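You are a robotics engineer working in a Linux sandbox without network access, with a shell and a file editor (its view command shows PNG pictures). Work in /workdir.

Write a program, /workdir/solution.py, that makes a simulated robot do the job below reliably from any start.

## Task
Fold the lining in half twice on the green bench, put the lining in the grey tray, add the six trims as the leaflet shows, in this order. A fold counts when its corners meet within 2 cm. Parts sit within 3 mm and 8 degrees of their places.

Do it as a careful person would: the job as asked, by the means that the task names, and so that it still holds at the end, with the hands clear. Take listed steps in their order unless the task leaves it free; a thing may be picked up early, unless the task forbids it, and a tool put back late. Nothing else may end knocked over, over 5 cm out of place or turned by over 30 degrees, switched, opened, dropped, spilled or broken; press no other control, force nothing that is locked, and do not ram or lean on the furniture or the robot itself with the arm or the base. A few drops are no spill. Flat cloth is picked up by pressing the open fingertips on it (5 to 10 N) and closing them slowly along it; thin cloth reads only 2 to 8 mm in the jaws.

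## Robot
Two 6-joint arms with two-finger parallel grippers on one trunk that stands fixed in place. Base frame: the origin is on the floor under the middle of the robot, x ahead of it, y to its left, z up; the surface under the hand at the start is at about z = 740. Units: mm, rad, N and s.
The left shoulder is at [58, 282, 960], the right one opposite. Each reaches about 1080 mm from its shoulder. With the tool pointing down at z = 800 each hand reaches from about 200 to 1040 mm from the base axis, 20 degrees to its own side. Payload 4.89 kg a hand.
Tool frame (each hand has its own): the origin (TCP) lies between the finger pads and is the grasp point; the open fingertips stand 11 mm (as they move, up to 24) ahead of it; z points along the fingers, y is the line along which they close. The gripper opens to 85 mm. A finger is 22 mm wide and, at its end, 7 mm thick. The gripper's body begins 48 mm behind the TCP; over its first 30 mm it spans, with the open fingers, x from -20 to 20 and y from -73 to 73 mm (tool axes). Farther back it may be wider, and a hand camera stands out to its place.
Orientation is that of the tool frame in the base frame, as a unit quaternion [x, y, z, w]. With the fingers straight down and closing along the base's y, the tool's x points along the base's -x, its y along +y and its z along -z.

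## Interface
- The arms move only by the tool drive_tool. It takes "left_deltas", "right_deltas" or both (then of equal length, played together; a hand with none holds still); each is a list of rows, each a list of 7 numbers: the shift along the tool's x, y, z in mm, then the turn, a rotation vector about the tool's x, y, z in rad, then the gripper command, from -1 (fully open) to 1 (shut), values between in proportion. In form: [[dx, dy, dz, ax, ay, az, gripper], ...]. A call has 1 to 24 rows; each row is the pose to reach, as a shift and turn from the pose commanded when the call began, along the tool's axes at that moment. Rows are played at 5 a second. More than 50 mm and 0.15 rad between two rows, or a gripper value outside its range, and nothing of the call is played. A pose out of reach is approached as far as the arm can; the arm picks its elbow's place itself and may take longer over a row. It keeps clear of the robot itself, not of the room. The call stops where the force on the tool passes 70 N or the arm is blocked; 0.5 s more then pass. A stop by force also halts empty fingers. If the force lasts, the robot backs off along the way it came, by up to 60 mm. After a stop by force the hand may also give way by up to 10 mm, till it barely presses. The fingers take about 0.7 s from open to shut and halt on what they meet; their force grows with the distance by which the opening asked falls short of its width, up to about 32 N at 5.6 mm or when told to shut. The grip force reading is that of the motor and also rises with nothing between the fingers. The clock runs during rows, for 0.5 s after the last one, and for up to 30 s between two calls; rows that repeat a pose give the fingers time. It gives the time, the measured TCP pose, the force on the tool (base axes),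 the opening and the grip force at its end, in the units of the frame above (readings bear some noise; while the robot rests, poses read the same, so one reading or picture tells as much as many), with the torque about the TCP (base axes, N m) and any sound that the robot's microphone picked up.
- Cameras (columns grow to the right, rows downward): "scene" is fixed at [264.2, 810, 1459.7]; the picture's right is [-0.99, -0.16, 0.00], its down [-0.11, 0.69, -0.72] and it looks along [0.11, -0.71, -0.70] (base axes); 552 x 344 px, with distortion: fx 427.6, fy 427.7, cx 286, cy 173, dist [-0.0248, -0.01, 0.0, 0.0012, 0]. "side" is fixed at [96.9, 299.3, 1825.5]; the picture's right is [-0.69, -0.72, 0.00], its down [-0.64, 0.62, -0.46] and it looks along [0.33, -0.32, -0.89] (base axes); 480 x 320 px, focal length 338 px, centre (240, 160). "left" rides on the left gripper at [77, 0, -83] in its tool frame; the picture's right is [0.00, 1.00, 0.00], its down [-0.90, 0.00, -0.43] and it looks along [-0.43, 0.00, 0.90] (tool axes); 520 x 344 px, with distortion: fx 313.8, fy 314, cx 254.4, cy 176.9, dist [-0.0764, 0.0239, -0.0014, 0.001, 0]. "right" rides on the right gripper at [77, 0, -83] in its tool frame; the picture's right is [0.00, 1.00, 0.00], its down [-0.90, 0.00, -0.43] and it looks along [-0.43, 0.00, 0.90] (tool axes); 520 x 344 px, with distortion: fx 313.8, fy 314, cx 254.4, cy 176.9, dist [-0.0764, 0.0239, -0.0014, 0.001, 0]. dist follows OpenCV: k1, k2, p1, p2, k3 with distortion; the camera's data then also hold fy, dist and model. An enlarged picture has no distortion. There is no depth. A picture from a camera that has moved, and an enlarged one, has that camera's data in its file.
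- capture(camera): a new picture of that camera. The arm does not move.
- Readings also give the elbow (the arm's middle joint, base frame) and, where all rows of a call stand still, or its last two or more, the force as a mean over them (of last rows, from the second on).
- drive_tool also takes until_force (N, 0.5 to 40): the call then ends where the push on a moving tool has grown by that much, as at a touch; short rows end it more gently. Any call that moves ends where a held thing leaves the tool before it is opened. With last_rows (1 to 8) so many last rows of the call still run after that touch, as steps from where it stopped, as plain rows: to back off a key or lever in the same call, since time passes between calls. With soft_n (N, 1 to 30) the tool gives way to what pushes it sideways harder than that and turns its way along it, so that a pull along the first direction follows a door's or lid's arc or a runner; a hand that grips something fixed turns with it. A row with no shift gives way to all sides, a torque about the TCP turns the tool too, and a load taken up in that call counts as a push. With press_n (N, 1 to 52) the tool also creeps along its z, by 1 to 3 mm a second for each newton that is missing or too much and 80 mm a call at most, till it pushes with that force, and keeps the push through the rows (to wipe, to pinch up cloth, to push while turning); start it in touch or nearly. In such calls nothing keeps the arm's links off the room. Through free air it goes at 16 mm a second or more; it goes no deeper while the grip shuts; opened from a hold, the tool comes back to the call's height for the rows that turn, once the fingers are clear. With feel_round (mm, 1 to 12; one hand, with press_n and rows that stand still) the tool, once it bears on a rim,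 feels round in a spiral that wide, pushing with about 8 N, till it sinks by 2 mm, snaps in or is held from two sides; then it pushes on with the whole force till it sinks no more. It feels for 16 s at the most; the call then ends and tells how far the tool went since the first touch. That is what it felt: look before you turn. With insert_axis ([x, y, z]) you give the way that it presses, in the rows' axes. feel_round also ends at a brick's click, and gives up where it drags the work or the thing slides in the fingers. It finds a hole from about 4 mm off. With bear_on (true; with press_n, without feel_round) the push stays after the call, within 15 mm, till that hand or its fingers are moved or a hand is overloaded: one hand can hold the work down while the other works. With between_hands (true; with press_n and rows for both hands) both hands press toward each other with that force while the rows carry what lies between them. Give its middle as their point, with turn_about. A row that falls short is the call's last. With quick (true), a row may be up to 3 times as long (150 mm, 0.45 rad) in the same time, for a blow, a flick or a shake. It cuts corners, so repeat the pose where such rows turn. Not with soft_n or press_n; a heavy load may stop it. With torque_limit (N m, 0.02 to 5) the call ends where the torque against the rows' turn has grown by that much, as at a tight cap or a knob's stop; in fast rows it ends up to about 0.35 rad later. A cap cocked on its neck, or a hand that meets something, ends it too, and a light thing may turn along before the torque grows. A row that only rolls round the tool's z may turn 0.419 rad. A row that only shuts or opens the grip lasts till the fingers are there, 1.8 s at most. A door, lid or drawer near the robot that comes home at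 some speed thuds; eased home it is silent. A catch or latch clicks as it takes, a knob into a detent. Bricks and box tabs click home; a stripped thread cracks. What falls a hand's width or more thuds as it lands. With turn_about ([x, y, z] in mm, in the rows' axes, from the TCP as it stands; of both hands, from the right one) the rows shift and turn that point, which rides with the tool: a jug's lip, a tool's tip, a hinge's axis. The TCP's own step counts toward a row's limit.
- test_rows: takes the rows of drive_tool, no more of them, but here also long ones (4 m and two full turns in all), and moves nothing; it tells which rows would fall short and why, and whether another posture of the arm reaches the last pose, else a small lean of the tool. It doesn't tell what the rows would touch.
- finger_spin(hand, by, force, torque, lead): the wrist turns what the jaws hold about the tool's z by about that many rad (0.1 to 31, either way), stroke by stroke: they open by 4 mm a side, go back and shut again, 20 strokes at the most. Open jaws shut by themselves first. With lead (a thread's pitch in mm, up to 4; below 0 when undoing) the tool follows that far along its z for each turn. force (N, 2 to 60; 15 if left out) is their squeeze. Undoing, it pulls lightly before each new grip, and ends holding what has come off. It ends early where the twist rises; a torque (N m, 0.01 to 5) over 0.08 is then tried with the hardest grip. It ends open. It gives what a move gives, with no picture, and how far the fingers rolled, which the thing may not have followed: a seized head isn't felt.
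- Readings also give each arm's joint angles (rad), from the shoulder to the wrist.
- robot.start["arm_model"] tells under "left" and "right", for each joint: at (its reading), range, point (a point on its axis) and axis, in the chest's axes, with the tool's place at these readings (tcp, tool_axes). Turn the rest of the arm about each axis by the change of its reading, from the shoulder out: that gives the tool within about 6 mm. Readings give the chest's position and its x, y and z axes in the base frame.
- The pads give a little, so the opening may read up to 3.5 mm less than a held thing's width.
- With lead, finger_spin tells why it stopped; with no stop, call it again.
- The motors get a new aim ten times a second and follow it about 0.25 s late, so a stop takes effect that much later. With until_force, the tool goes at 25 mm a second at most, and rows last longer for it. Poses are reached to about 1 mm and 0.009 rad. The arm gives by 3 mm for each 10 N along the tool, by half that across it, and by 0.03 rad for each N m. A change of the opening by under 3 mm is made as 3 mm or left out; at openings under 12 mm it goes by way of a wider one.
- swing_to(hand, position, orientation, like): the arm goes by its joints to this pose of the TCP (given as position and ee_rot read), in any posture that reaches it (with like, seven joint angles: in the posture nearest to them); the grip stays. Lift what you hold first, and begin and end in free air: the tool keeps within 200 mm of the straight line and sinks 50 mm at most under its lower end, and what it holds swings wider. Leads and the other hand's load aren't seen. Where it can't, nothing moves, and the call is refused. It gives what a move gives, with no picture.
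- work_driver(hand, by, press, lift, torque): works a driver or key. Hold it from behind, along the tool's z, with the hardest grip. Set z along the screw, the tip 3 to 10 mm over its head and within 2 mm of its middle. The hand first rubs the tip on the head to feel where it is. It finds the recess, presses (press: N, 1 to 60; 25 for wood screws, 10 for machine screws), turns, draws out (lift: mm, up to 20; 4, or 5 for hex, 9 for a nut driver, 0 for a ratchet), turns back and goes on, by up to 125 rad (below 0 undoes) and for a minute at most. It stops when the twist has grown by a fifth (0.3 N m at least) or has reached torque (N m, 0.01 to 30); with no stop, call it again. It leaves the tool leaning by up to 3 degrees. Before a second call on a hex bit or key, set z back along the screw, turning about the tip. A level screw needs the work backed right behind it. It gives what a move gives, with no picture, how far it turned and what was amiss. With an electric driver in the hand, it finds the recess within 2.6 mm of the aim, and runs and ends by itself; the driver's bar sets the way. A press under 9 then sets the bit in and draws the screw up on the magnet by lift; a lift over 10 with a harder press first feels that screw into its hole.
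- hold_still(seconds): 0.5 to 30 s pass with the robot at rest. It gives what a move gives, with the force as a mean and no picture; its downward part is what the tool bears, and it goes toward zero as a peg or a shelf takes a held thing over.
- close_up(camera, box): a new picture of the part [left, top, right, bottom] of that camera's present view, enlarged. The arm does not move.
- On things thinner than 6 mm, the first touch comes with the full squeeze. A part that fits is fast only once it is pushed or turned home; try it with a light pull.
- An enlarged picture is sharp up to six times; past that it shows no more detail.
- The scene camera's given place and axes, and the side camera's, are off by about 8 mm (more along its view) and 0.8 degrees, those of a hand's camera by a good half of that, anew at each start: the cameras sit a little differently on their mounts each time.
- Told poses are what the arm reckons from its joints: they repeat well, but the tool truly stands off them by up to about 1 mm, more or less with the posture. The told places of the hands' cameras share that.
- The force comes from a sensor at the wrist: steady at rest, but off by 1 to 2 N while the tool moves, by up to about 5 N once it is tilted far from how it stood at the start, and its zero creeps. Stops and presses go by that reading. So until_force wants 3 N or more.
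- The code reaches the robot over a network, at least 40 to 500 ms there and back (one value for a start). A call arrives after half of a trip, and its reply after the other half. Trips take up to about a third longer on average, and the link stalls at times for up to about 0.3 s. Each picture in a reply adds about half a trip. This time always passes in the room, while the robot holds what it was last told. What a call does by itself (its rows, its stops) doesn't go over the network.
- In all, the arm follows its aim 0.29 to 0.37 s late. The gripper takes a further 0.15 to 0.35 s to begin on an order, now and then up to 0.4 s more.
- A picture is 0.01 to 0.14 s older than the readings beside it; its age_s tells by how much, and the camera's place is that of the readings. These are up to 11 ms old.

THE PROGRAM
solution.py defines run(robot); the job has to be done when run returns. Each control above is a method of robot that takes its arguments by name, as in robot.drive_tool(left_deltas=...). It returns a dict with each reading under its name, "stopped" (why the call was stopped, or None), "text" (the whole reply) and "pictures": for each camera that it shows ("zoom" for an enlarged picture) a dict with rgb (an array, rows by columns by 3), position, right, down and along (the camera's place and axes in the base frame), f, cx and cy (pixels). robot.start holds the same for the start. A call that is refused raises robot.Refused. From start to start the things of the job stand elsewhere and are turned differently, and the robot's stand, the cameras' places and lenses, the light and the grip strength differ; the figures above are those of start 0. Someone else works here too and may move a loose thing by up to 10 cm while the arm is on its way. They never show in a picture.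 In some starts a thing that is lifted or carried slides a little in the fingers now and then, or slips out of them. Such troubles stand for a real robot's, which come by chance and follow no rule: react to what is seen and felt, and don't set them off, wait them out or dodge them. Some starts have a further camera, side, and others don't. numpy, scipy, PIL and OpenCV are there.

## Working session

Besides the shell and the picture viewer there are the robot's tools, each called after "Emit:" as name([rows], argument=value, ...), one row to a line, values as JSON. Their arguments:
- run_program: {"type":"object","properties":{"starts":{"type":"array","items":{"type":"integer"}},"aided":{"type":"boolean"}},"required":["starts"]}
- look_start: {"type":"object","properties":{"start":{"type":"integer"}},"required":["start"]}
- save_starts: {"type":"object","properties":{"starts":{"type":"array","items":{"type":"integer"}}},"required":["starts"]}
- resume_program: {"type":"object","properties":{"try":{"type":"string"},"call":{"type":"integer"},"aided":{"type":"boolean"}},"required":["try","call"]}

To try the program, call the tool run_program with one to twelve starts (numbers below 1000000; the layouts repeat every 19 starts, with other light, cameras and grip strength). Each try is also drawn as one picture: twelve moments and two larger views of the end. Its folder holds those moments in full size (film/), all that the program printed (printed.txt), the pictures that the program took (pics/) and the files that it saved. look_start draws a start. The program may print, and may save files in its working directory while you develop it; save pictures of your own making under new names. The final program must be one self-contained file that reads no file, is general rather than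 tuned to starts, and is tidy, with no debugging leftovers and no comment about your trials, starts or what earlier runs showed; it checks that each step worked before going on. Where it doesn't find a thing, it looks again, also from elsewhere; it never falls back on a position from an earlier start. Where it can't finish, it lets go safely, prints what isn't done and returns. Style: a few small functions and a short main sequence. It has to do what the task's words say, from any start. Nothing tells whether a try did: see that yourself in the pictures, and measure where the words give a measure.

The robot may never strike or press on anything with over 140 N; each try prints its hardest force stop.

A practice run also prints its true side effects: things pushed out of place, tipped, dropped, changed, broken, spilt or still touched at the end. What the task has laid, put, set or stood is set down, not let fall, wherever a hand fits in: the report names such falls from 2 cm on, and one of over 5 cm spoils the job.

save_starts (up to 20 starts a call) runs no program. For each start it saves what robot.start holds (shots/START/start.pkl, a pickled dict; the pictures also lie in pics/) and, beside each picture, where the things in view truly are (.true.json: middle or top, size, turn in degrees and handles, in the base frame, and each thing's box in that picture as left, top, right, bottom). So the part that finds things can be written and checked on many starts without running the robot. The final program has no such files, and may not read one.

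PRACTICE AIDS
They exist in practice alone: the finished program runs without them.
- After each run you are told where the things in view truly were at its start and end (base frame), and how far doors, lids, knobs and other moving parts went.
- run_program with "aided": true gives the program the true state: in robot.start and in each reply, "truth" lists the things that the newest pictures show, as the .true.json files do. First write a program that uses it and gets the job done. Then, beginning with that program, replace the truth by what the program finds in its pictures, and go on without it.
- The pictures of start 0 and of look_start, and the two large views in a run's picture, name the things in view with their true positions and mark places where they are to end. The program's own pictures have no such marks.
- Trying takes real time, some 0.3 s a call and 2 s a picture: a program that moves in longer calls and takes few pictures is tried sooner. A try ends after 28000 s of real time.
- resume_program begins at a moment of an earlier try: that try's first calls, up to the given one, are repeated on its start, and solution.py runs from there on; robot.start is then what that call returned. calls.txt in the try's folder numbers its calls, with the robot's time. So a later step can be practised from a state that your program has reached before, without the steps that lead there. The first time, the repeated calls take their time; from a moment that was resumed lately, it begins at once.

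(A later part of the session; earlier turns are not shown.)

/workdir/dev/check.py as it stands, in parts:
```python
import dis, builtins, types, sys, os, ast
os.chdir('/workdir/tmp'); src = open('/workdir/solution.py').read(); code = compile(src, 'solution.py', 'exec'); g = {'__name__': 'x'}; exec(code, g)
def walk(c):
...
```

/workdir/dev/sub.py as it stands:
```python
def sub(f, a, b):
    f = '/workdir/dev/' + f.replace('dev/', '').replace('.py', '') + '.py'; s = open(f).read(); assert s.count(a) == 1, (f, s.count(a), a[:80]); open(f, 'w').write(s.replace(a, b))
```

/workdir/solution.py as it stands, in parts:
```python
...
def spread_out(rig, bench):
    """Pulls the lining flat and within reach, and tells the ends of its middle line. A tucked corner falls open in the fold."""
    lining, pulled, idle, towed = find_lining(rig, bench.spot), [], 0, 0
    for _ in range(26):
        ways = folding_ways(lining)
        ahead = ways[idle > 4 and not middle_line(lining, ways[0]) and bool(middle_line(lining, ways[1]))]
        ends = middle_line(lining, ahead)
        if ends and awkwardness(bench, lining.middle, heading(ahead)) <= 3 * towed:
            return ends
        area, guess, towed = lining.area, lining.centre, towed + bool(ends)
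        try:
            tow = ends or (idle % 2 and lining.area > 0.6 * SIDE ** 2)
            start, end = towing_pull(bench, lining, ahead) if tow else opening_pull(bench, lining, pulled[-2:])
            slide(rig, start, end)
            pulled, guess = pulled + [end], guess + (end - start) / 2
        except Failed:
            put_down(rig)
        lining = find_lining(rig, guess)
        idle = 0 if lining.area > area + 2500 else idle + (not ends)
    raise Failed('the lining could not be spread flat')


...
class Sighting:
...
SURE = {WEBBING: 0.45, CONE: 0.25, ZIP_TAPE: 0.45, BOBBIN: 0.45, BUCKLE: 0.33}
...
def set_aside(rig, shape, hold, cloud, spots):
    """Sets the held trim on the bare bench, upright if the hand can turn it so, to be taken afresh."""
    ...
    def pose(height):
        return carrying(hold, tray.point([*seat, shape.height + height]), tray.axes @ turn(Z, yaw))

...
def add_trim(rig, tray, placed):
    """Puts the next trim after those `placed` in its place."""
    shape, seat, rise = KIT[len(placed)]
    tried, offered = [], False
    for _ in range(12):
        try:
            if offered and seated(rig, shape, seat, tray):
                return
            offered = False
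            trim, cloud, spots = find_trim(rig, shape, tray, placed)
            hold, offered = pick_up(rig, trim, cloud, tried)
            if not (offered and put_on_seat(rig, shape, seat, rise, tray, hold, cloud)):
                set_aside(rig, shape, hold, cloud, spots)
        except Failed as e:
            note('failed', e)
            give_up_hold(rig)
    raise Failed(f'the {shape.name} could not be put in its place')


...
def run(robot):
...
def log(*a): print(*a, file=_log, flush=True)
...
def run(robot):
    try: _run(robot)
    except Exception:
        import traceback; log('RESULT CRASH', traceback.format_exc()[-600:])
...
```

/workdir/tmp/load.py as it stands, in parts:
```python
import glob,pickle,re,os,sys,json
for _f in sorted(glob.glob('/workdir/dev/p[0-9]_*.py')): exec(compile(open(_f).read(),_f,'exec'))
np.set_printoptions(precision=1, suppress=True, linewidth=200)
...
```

View /workdir/tmp/a.png

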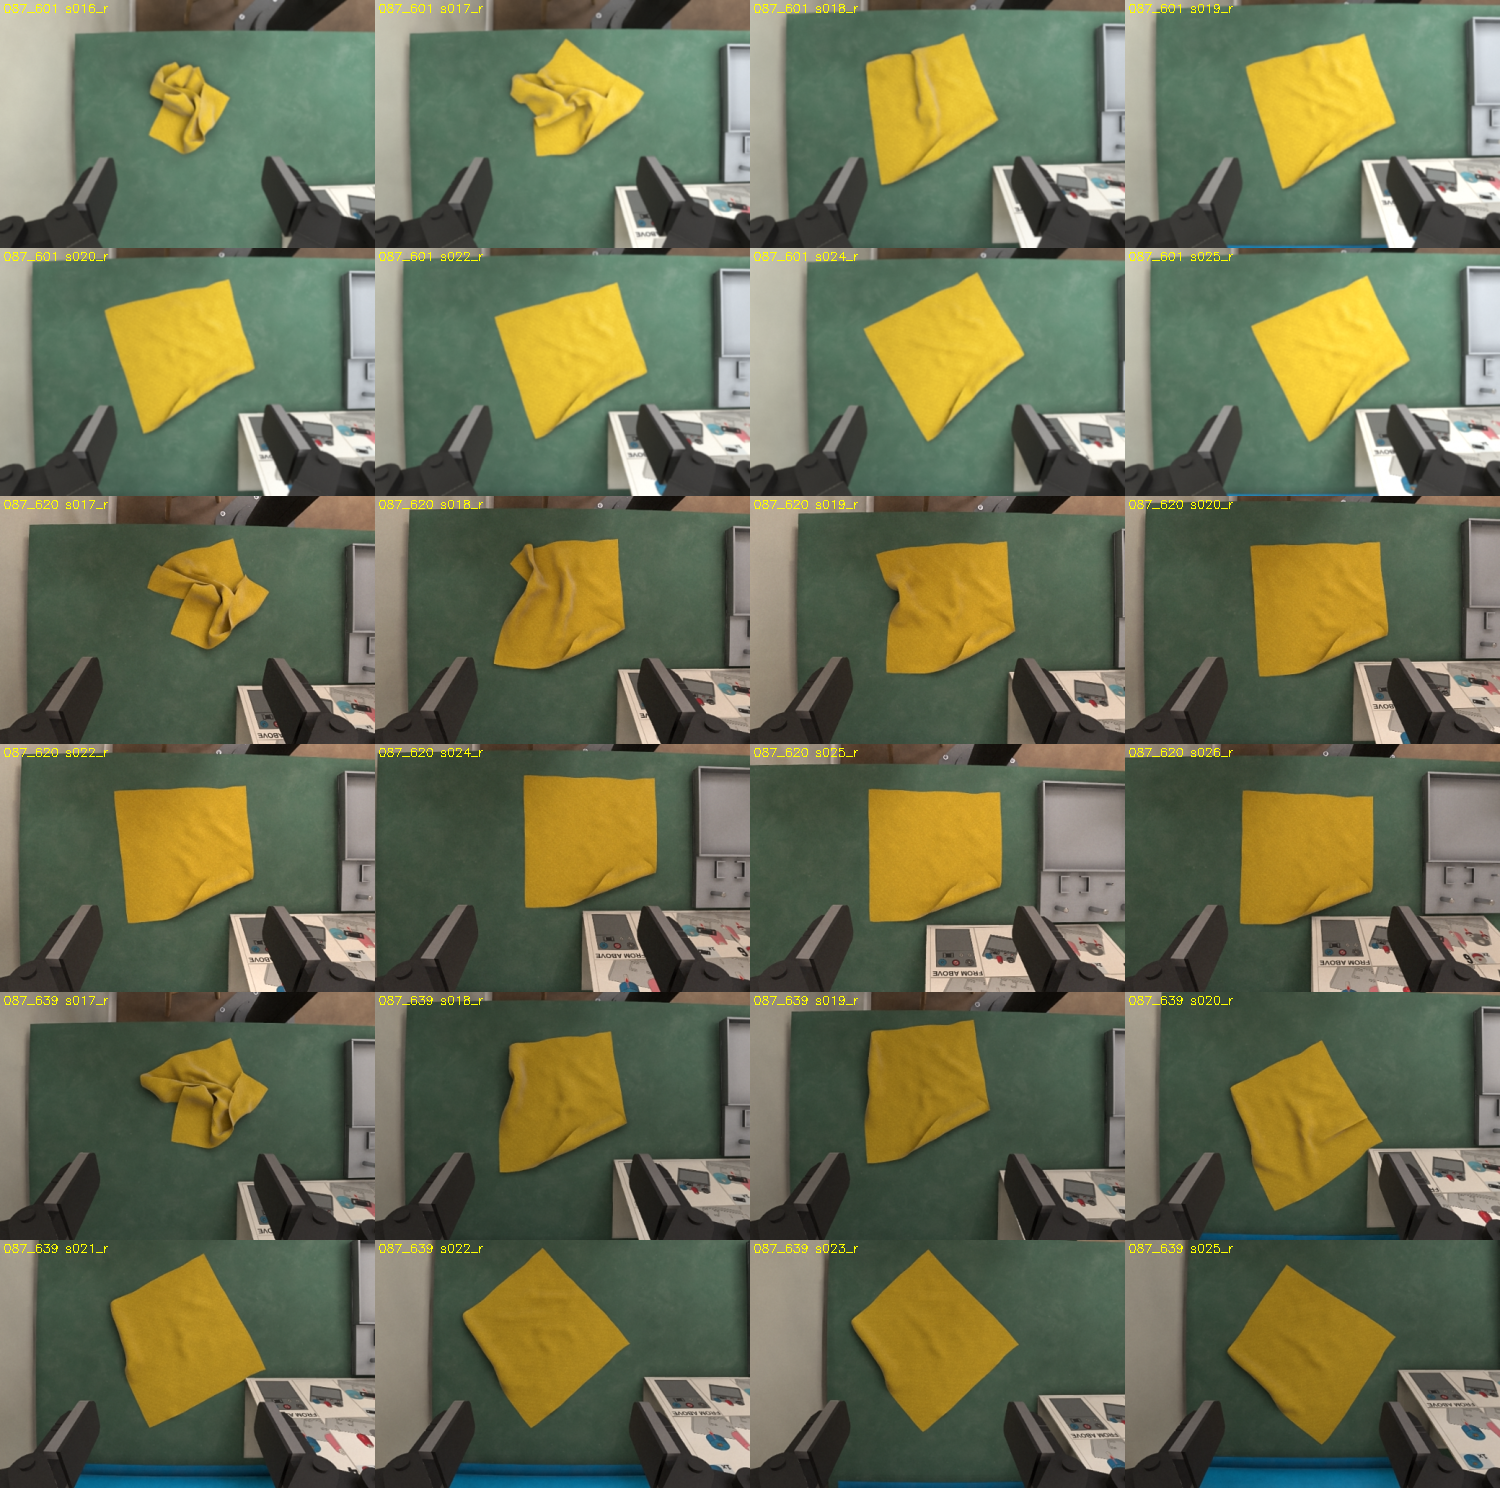

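```bash
cd /workdir; for s in 087_start639 087_start601 087_start620 084_start582; do echo == $s; grep -A1 -E "opening_pull|towing_pull" runs/$s/log.txt | grep -v "^--" | tr -d '\n' | sed -E 's/\[[0-9]+-[0-9]+ s/\n/g' | sed -E "s/t[0-9]+ r[0-9]+\]//; s/c\[.*TRUE//; s/open [0-9.]+.*->/->/" | sed -n 3,12p | cut -c1-200; echo; done
```

```text
== 087_start639
17  opening_pull  L area 0.47  [[405, -468, 741], [300, -287, 741], [382, -263, 750], [547, -428, 741]] -> [[ 526.8 -401.3] [ 650.5 -517.9]] 
18  opening_pull  L area 0.77  [[409, -471, 741], [336, -277, 741], [505, -296, 744], [674, -539, 747]] -> [[ 390.1 -496.7] [ 326.6 -560.4]] 
19  towing_pull  L area 0.79  [[348, -530, 741], [283, -333, 741], [449, -351, 744], [628, -584, 745]] -> [[ 599.4 -502.4] [ 748.4 -420.4]] 
20  opening_pull  L area 0.88  [[500, -550, 741], [385, -382, 741], [626, -234, 741], [795, -494, 741]] -> [[ 409.8 -389.5] [ 361.7 -376.1]] 
21  towing_pull  L area 0.95  [[471, -546, 741], [344, -370, 741], [623, -220, 741], [763, -497, 741]] -> [[ 466.9 -553.5] [ 492.4 -670.7]] 
22  towing_pull  L area 0.93  [[494, -657, 741], [333, -514, 741], [564, -303, 741], [766, -538, 741]] -> [[ 399.8 -556.8] [ 352.2 -584.4]] 
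23  towing_pull  L area 0.95  [[462, -671, 741], [292, -536, 741], [522, -317, 741], [731, -547, 741]] -> [[ 704.2 -542.9] [ 762.3 -480.8]] 
24  towing_pull  L area 0.94  [[537, -658, 741], [351, -553, 741], [535, -300, 741], [785, -487, 741]] -> [[ 702.8 -447.9] [ 743.3 -410.7]] 
25  towing_pull  L area 0.94  [[583, -632, 741], [393, -537, 741], [564, -274, 741], [823, -451, 741]] -> [[ 533.1 -357.7] [ 384.5 -275.1]] 

== 087_start601
17  opening_pull  L area 0.52  [[408, -499, 741], [285, -387, 741], [376, -263, 743], [568, -459, 741]] -> [[ 542.8 -436.4] [ 656.2 -518.5]] 
18  opening_pull  L area 0.78  [[404, -565, 741], [321, -338, 741], [482, -316, 742], [685, -539, 748]] -> [[ 523.6 -279.2] [ 543.  -201.6]] 
19  opening_pull  L area 0.85  [[414, -548, 741], [337, -260, 741], [495, -238, 741], [709, -461, 749]] -> [[ 425.  -523.6] [ 396.6 -576.4]] 
20  towing_pull  L area 0.86  [[390, -592, 741], [317, -290, 741], [473, -279, 742], [688, -499, 748]] -> [[ 402.5 -564.1] [ 441.8 -677.5]] 
21  opening_pull  L area 0.86  [[400, -606, 741], [311, -305, 741], [468, -287, 742], [690, -498, 747]] -> [[ 515.8 -254.4] [ 538.5 -188.2]] 
22  towing_pull  L area 0.86  [[413, -543, 741], [331, -246, 741], [488, -226, 742], [706, -446, 748]] -> [[ 425.9 -515.7] [ 441.7 -684.9]] 
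23  opening_pull  L area 0.85  [[431, -698, 741], [290, -420, 741], [439, -371, 742], [699, -534, 748]] -> [[ 480.3 -331.4] [ 490.7 -262.2]] 
24  towing_pull  L area 0.86  [[432, -634, 741], [296, -358, 741], [448, -307, 742], [703, -482, 748]] -> [[ 485.9 -271.8] [ 513.7 -155.1]] 

== 087_start620
17  opening_pull  L area 0.45  [[415, -485, 741], [293, -283, 741], [382, -257, 756], [523, -428, 741]] -> [[ 507.9 -398.6] [ 617.4 -541.4]] 
18  opening_pull  L area 0.73  [[396, -527, 741], [334, -271, 741], [504, -327, 741], [631, -562, 750]] -> [[ 395.8 -499.1] [ 365.6 -594.5]] 
19  opening_pull  L area 0.84  [[365, -586, 741], [332, -273, 741], [502, -327, 741], [644, -560, 741]] -> [[ 534.5 -281.2] [ 564.5 -207. ]] 
20  opening_pull  L area 0.89  [[371, -517, 741], [358, -209, 741], [524, -249, 742], [680, -493, 741]] -> [[ 388.4 -499.1] [ 362.6 -542. ]] 
21  towing_pull  L area 0.89  [[354, -542, 741], [341, -229, 741], [506, -272, 742], [667, -510, 741]] -> [[ 374.  -520.5] [ 397.8 -688.9]] 
22  opening_pull  L area 0.90  [[356, -546, 741], [338, -233, 741], [504, -274, 742], [667, -510, 741]] -> [[ 647.9 -496.7] [ 682.3 -533. ]] 
23  towing_pull  L area 0.91  [[381, -566, 741], [368, -256, 741], [538, -301, 742], [696, -542, 741]] -> [[ 449.3 -270.6] [ 404.9 -106.5]] 
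25  opening_pull  L area 0.91  [[323, -411, 741], [326, -98, 741], [496, -153, 742], [637, -405, 741]] -> [[ 620.3 -388.2] [ 651.5 -427.3]] 

== 084_start582
17  opening_pull  L area 0.50  [[409, -473, 741], [288, -389, 741], [378, -263, 743], [557, -463, 741]] -> [[ 534.1 -440.6] [ 647.9 -538.2]] 
18  opening_pull  L area 0.73  [[406, -477, 741], [321, -338, 741], [485, -331, 743], [667, -554, 741]] -> [[ 379.7 -497.3] [ 310.5 -537.4]] 
19  opening_pull  L area 0.81  [[339, -512, 741], [302, -309, 741], [457, -350, 744], [609, -600, 741]] -> [[ 500.8 -320.5] [ 536.4 -248.8]] 
20  opening_pull  L area 0.85  [[338, -513, 741], [329, -250, 741], [485, -280, 744], [637, -540, 741]] -> [[ 620.5 -523.8] [ 658.6 -556.2]] 
21  towing_pull  L area 0.88  [[365, -541, 741], [357, -271, 741], [517, -314, 743], [670, -568, 741]] -> [[ 435.7 -286.5] [ 445.  -116.7]] 
22  opening_pull  L area 0.89  [[322, -406, 741], [366, -103, 741], [520, -167, 743], [631, -444, 741]] -> [[ 344.3 -390.9] [ 303.7 -435.1]] 
23  towing_pull  L area 0.89  [[293, -436, 741], [336, -129, 741], [490, -195, 743], [606, -467, 741]] -> [[ 521.1 -438.6] [ 499.2 -556.6]] 
24  opening_pull  L area 0.90  [[278, -501, 741], [374, -210, 741], [515, -300, 743], [580, -591, 741]] -> [[ 569.2 -569.8] [ 594.9 -612.6]] 
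25  towing_pull  L area 0.91  [[299, -539, 741], [394, -247, 741], [537, -341, 742], [602, -629, 741]] -> [[ 467.8 -287.4] [ 472.9 -232.6]] 
```

```bash
cd /workdir; grep -h -A3 "inhand <buc" runs/08[3-7]*/log.txt | grep -E "inhand|down2" | sed -E 's/\[[0-9]+ s[0-9]+ t[0-9]+\]//; s/inhand <buc//' | tr -d '\n' | sed 's/True\|False/\n/g' | cut -c1-170
```

```text
    0.57 [496.3 126.2 787.7] t1 err[ 0.3  1.2 -2.3] t1> [-1.4  0.1 15.7] [-0.5 -0.  14.5] [ 0.7 -0.7] 0.17   down2 [ 0.4 -0.   1.6] [ 0.6 -0.8  2.4] 
    0.50 [543.8  72.9 786.7] t2 err[-0.2 -2.1 -1.3] t1> [-2.1 -0.3 14.3] [-0.1 -0.  14. ] [-1.3 -1.1] 1.39   down2 [-0.4 -0.6  8.8] [0.5 0.  0.1] 
    0.52 [544.1  73.6 786.2] t3 err[ 0.1 -1.4 -2.8] t2> [-1.   0.  17.2] [ 0.2 -0.  14.7] [ 1.8 -2. ] 0.65   down2 [-0.  -0.   2.1] [-0.4 -0.5  0.3] 
    0.46 [497.1 124.9 787.3] t2 err[ 0.1 -2.1 -2.7] t1> [-2.5  0.3 16.1] [-0.2  0.  14.3] [-0.2  1.4] 0.75   down2 [-0.4  0.4  0.8] [-0.1  0.1  1.5] 
    0.49 [544.5  74.8 786.3] t2 err[ 0.5 -1.2 -3.7] t1> [-0.8  0.2 16.3] [ 0.1 -0.  14.6] [ 0.  -2.3] 0.64   down2 [0.2 0.  8.1] [ 0.7  0.4 -0.3] 
    0.50 [545.4  74.8 783.2] t1 err[-0.6 -1.2 -2.8] t0> [-1.   0.1 19.3] [-0.1 -0.  15. ] [-1.4 -0.4] 2.17   down2 [ 0.1 -0.2  7.2] [-0.5 -0.8  1.3] 
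    0.57 [496.1 124.7 788.1] t1 err[ 1.1  0.7 -0.9] t1> [-0.9 -0.9 14.5] [-0.5  0.  14.3] [-0.7  0.7] 1.07   down2 [ 0.6 -0.1  9.2] [0.  0.3 1. ] 
    0.51 [593.7  24.5 788.5] t2 err[-1.3  0.5 -1.5] t1> [-0.3  1.2 14.6] [-0.6 -0.  13.9] [-1.4 -1.2] 1.65   down2 [-0.1  0.2  1.3] [1.6 0.1 1.7] 
    0.46 [495.2 122.7 787.7] t1 err[ 0.2 -2.3 -2.3] t0> [-1.4 -0.1 16.1] [ 0.6 -0.  14.4] [0.4 0.6] 0.63   down2 [0.2 0.3 0.8] [1.5 0.4 0.7] 
    0.46 [546.9  75.9 789. ] t0 err[-0.1  0.9 -1. ] t1> [-1.3  0.1 14.3] [-0.4 -0.  15.1] [-0.2 -0.6] 1.21   down2 [0.2 0.1 0.5] [-0.8  0.1  2.5] 
    0.47 [597.6  26.5 788.1] t3 err[ 1.6 -0.5 -0.9] t2> [-0.5  0.9 15.1] [ 0.1  0.  14.6] [-3.1  0.4] 0.91   down2 [-0.5 -0.1  1.1] [-0.2  1.   0.8] 
    0.49 [492.7 119.3 783.2] t2 err[-1.3 -1.7 -2.8] t1> [-0.7 -1.9 16.5] [ 0.2 -0.  14.8] [ 0.  -1.5] 1.94   down2 [ 0.4 -0.4 -0.7] [ 0.4 -0.3  1.7] 
    0.57 [493.8 125.2 786.6] t1 err[-0.2  0.2 -1.4] t0> [-0.2  0.3 16.8] [-0.  -0.  15.3] [-0.8 -0.1] 0.95   down2 [ 0.3 -0.3  9.2] [-0.4 -0.7 -0.5] 
    0.52 [495.9  26.1 787.1] t2 err[ 0.9  1.1 -1.9] t1> [-2.1 -0.7 16.2] [-0.2 -0.  15. ] [ 0.1 -1.7] 1.04   down2 [ 0.9 -0.1 10.4] [ 0.4  0.1 -0.5] 
    0.52 [494.1  23.3 787.3] t1 err[-1.9 -1.7 -2.7] t1> [ 0.1 -0.9 15.2] [ 0.6  0.  14.3] [-1.6  0.5] 1.09   down2 [-0.3  0.4  7.6] [ 0.  -0.5  0.1] 
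    0.54 [546.5  75.1 787.6] t3 err[ 0.5  1.1 -2.4] t1> [-0.9 -0.6 15.6] [-0.3 -0.  14.8] [-2.8  0.3] 0.83   down2 [0.1 0.4 8.3] [-0.3 -1.   1.8] 
    0.49 [493.  175.7 785.2] t1 err[ 0.  -0.3 -1.8] t0> [-0.5 -0.1 14.9] [ 0.7 -0.  13.7] [-0.7  0.9] 0.24   down2 [ 0.3 -0.1  0.8] [ 0.7  0.8 -0.3] 
    0.51 [545.2  73.9 787.6] t0 err[-0.8 -2.1 -3.4] t0> [-1.1 -0.4 16.6] [ 0.   0.  14.3] [-0.1  0.1] 0.74   down2 [-0.4  0.1  0.2] [ 0.  -1.1  1.8] 
    0.47 [493.  125.3 787.3] t3 err[-2.   0.3  2.3] t2> [ 1.8 -1.8 15.2] [-0.1 -0.  14.3] [-2.8 -0.6] 2.92   down2 [-0.6 -0.5 12.9] [0.3 0.2 0. ] 
    0.48 [545.5  76.3 789. ] t0 err[ 0.5  0.3 -1. ] t1> [-0.6  0.3 14.5] [-0.4  0.  14.9] [-0.2 -0. ] 0.55   down2 [ 0.3 -0.9  1.3] [-0.1  1.7  0.4] 
    0.45 [494.  125.9 787.5] t1 err[ 0.   0.9 -2.5] t0> [-0.4  0.1 16.1] [ 0.2 -0.  14. ] [-0.3  0.6] 0.92   down2 [ 0.6 -0.   8.7] [-1.  -0.7  2. ] 
    0.48 [494.1 130.8 788.9] t2 err[ 1.1 -0.2 -1.1] t1> [ 1.4  1.  13.9] [-0.1  0.  14.6] [-1.5  0.8] 1.27   down2 [-0.2 -0.   7.2] [-0.1 -1.3 -0.6] 
    0.50 [544.   75.3 793.3] t5 err[-2.   1.3  3.3] t0> [ 2.3 -2.7 10.4] [-0.1  0.  14.4] [-4.7 -0.8] 2.54   down2 [ 0.1  1.  14.4] [0.1 0.7 1. ] 
    0.50 [543.5  73.6 781.1] t2 err[-1.5 -2.4  0.1] t4> [-0.7 -1.8 14.2] [ 2.3 -0.  10.4] [-4.8 -1.8] 2.01   down2 [ 0.4 -0.  11. ] [ 0.2 -0.1  2.8] 
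    0.48 [543.4  73.6 785.1] t1 err[-1.6 -1.4 -2.9] t1> [-1.1 -1.  14.9] [-0.2  0.  14.4] [-0.8 -0.6] 1.12   down2 [-0.5 -0.3  8.8] [-0.2  0.5  1.1] 
    0.43 [495.5 127.5 786.1] t4 err[-0.5  1.5  1.1] t0> [ 0.4 -0.4 15.2] [ 0.2  0.  15.1] [-3.8 -1.2] 0.74   down2 [-0.2  0.2  2.7] [ 1.4 -0.6  1.1] 
    0.48 [543.9  76.6 788.3] t5 err[-1.1  1.6  2.3] t0> [ 1.2 -0.7 14.3] [ 0.2  0.  14.8] [-4.6 -1. ] 1.29   down2 [ 0.5  0.  10.5] [ 1.9 -0.6 -0.1] 
    0.53 [492.7 125.5 788.3] t1 err[-0.3  0.5 -1.7] t3> [-1.1  0.6 16.9] [-0.3 -0.  15.1] [0.3 1.3] 0.8   down2 [0.6 0.4 2.4] [1.8 1.  0.7] 
    0.48 [546.6  76.9 790.4] t6 err[-0.4  0.9  4.4] t1> [ 1.7 -1.2 14.2] [ 0.4 -0.  15. ] [-5.7 -0.3] 1.79   down2 [-0.  -0.3  5.3] [0.9 2.  0.4] 
    0.47 [545.6  74.6 783.6] t3 err[-0.4 -1.4  0.6] t0> [-0.3 -0.  17.5] [ 0.4 -0.  15. ] [-3.2  0.8] 1.49   down2 [ 0.3 -0.3  5. ] [ 1.4  1.9 -0.1] 
    0.46 [544.   75.9 785.7] t5 err[-1.   0.9  3.7] t0> [ 1.4 -0.9 14.8] [ 0.4 -0.  15. ] [-4.8  0.8] 1.69   down2 [-0.1 -0.2  4.9] [ 1.5  1.5 -0.6] 
    0.44 [492.2 120.8 785.6] t1 err[-1.8 -0.2 -1.4] t1> [-1.3 -1.8 15.2] [-0.  -0.  14.8] [-0.2  0. ] 1.94   down2 [ 0.8 -0.1  8. ] [0.1 0.2 0.1] 
    0.44 [546.1  80.7 785.4] t1 err[ 2.1 -0.3 -2.6] t0> [ 0.3  2.1 15.5] [ 0.4  0.  13.9] [-0.9  0. ] 2.29   down2 [-0.3 -0.1  7.2] [0.4 0.3 1. ] 
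    0.49 [545.4  77.  795.5] t8 err[0.4 2.  4.5] t4> [2.3 1.  9.9] [ 0.1 -0.  16.8] [-7.9  2.1] 2.92   down2 [-0.2  0.2 10.2] [-1.5  0.4  0.6] 
    0.47 [549.2  75.2 787.4] t2 err[-0.8  3.2  3.4] t3> [ 2.4 -0.4 10. ] [2.3 0.  9.9] [-9.2  2. ] 0.84   down2 [ 0.5  0.1 13.1] [-0.5 -0.4 -1.8] 
    0.46 [548.7  74.5 786.6] t3 err[-1.3  1.5  0.6] t1> [ 0.1 -0.7 12.3] [2.3 0.  9.9] [-10.7   1.6] 1.12   down2 [ 0.7 -0.1 11.8] [-0.6  0.1  0.2] 
    0.47 [549.5  71.2 785.9] t1 err[-0.5 -0.8 -1.1] t2> [-0.1 -0.1 15.8] [ 1.  -0.  14.9] [-0.5 -0.5] 0.35   down2 [-0.1 -0.3  8.2] [ 0.  -0.3 -0.7] 
```

```bash
cd /workdir; cat dev/sub.py dev/check.py; cat > tmp/ed.py <<'E'
from sub import sub
sub('p7_trims', "    if slid < 1.8 and np.linalg.norm(moved[0]) < 7:", "    if slid < (1.8 if shape.round else 3.5) and np.linalg.norm(moved[0]) < 7:")
sub('p7_trims', "pose(3.5)[0][2]", "pose(5.5)[0][2]")
sub('p7_trims', "    return trim.score > 0.8 * SURE[shape] and np.linalg.norm(off[:2]) < 3 and abs(off[2]) < 2.8 and trim.tilt < 7",
 "    sure = SURE[shape] * (0.8 if shape.round else 1.1)      # the empty pocket has a buckle's outline\n    return trim.score > sure and np.linalg.norm(off[:2]) < 3 and abs(off[2]) < 2.8 and trim.tilt < 7")
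sub('p7_trims', """                set_aside(rig, shape, hold, cloud, spots)
        except""", """                offered = False
                set_aside(rig, shape, hold, cloud, spots)
        except""")
E
PYTHONPATH=dev python3 tmp/ed.py
cat > dev/tidy <<'E'
#!/usr/bin/env python3
import glob,re,subprocess
t=''.join(open(f).read() for f in sorted(glob.glob('/workdir/dev/p[0-9]_*.py')))
t=re.sub(r'^ *note\(.*\n','',t,flags=re.M).replace('except Failed as e:','except Failed:')
open('/workdir/solution.py','w').write(t)
subprocess.run('cd /workdir; python3 -m py_compile solution.py; python3 dev/check.py; python3 -m pyflakes solution.py 2>/dev/null; grep -n "note\\|log(\\|truth" solution.py; wc -l solution.py; md5sum solution.py; date',shell=True)
E
chmod +x dev/tidy; dev/tidy; awk 'length>130{print FILENAME": "FNR": "length}' solution.py
```

```text
def sub(f, a, b):
    f = '/workdir/dev/' + f.replace('dev/', '').replace('.py', '') + '.py'; s = open(f).read(); assert s.count(a) == 1, (f, s.count(a), a[:80]); open(f, 'w').write(s.replace(a, b))
import dis, builtins, types, sys, os, ast
os.chdir('/workdir/tmp'); src = open('/workdir/solution.py').read(); code = compile(src, 'solution.py', 'exec'); g = {'__name__': 'x'}; exec(code, g)
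def walk(c):
    for i in dis.get_instructions(c):
        if i.opname == 'LOAD_GLOBAL' and i.argval not in g and not hasattr(builtins, i.argval): print('UNDEFINED', i.argval, 'in', c.co_name)
    for k in c.co_consts:
        if isinstance(k, types.CodeType): walk(k)
walk(code)
names = [n.name for n in ast.parse(src).body if isinstance(n, (ast.FunctionDef, ast.ClassDef))]
print('checked', len(src.split('\n')), 'lines', 'DUPLICATES', {n for n in names if names.count(n) > 1})
checked 1432 lines DUPLICATES set()
134:            self.shades[blur] = np.log(cv2.GaussianBlur(self.rgb.astype(np.float32), (0, 0), blur) + 10)
409:        self.shade = np.log(soft[..., :2].sum(-1) + 1)
979:    red, green, blue = np.moveaxis(np.log((cv2.GaussianBlur(rgb, (0, 0), 1.) + 4.) / (grey + 4)), -1, 0)
1431 solution.py
8cb93c674d03b5206c5509a5af4a75b7  solution.py
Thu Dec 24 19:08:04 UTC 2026
solution.py: 342: 132
solution.py: 402: 143
solution.py: 425: 138
solution.py: 510: 145
solution.py: 516: 140
solution.py: 618: 141
solution.py: 629: 141
solution.py: 653: 134
solution.py: 663: 143
solution.py: 665: 140
solution.py: 867: 133
solution.py: 874: 138
solution.py: 882: 165
solution.py: 900: 135
solution.py: 901: 142
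solution.py: 926: 135
solution.py: 1023: 138
solution.py: 1162: 131
solution.py: 1179: 185
solution.py: 1209: 133
solution.py: 1397: 131
```

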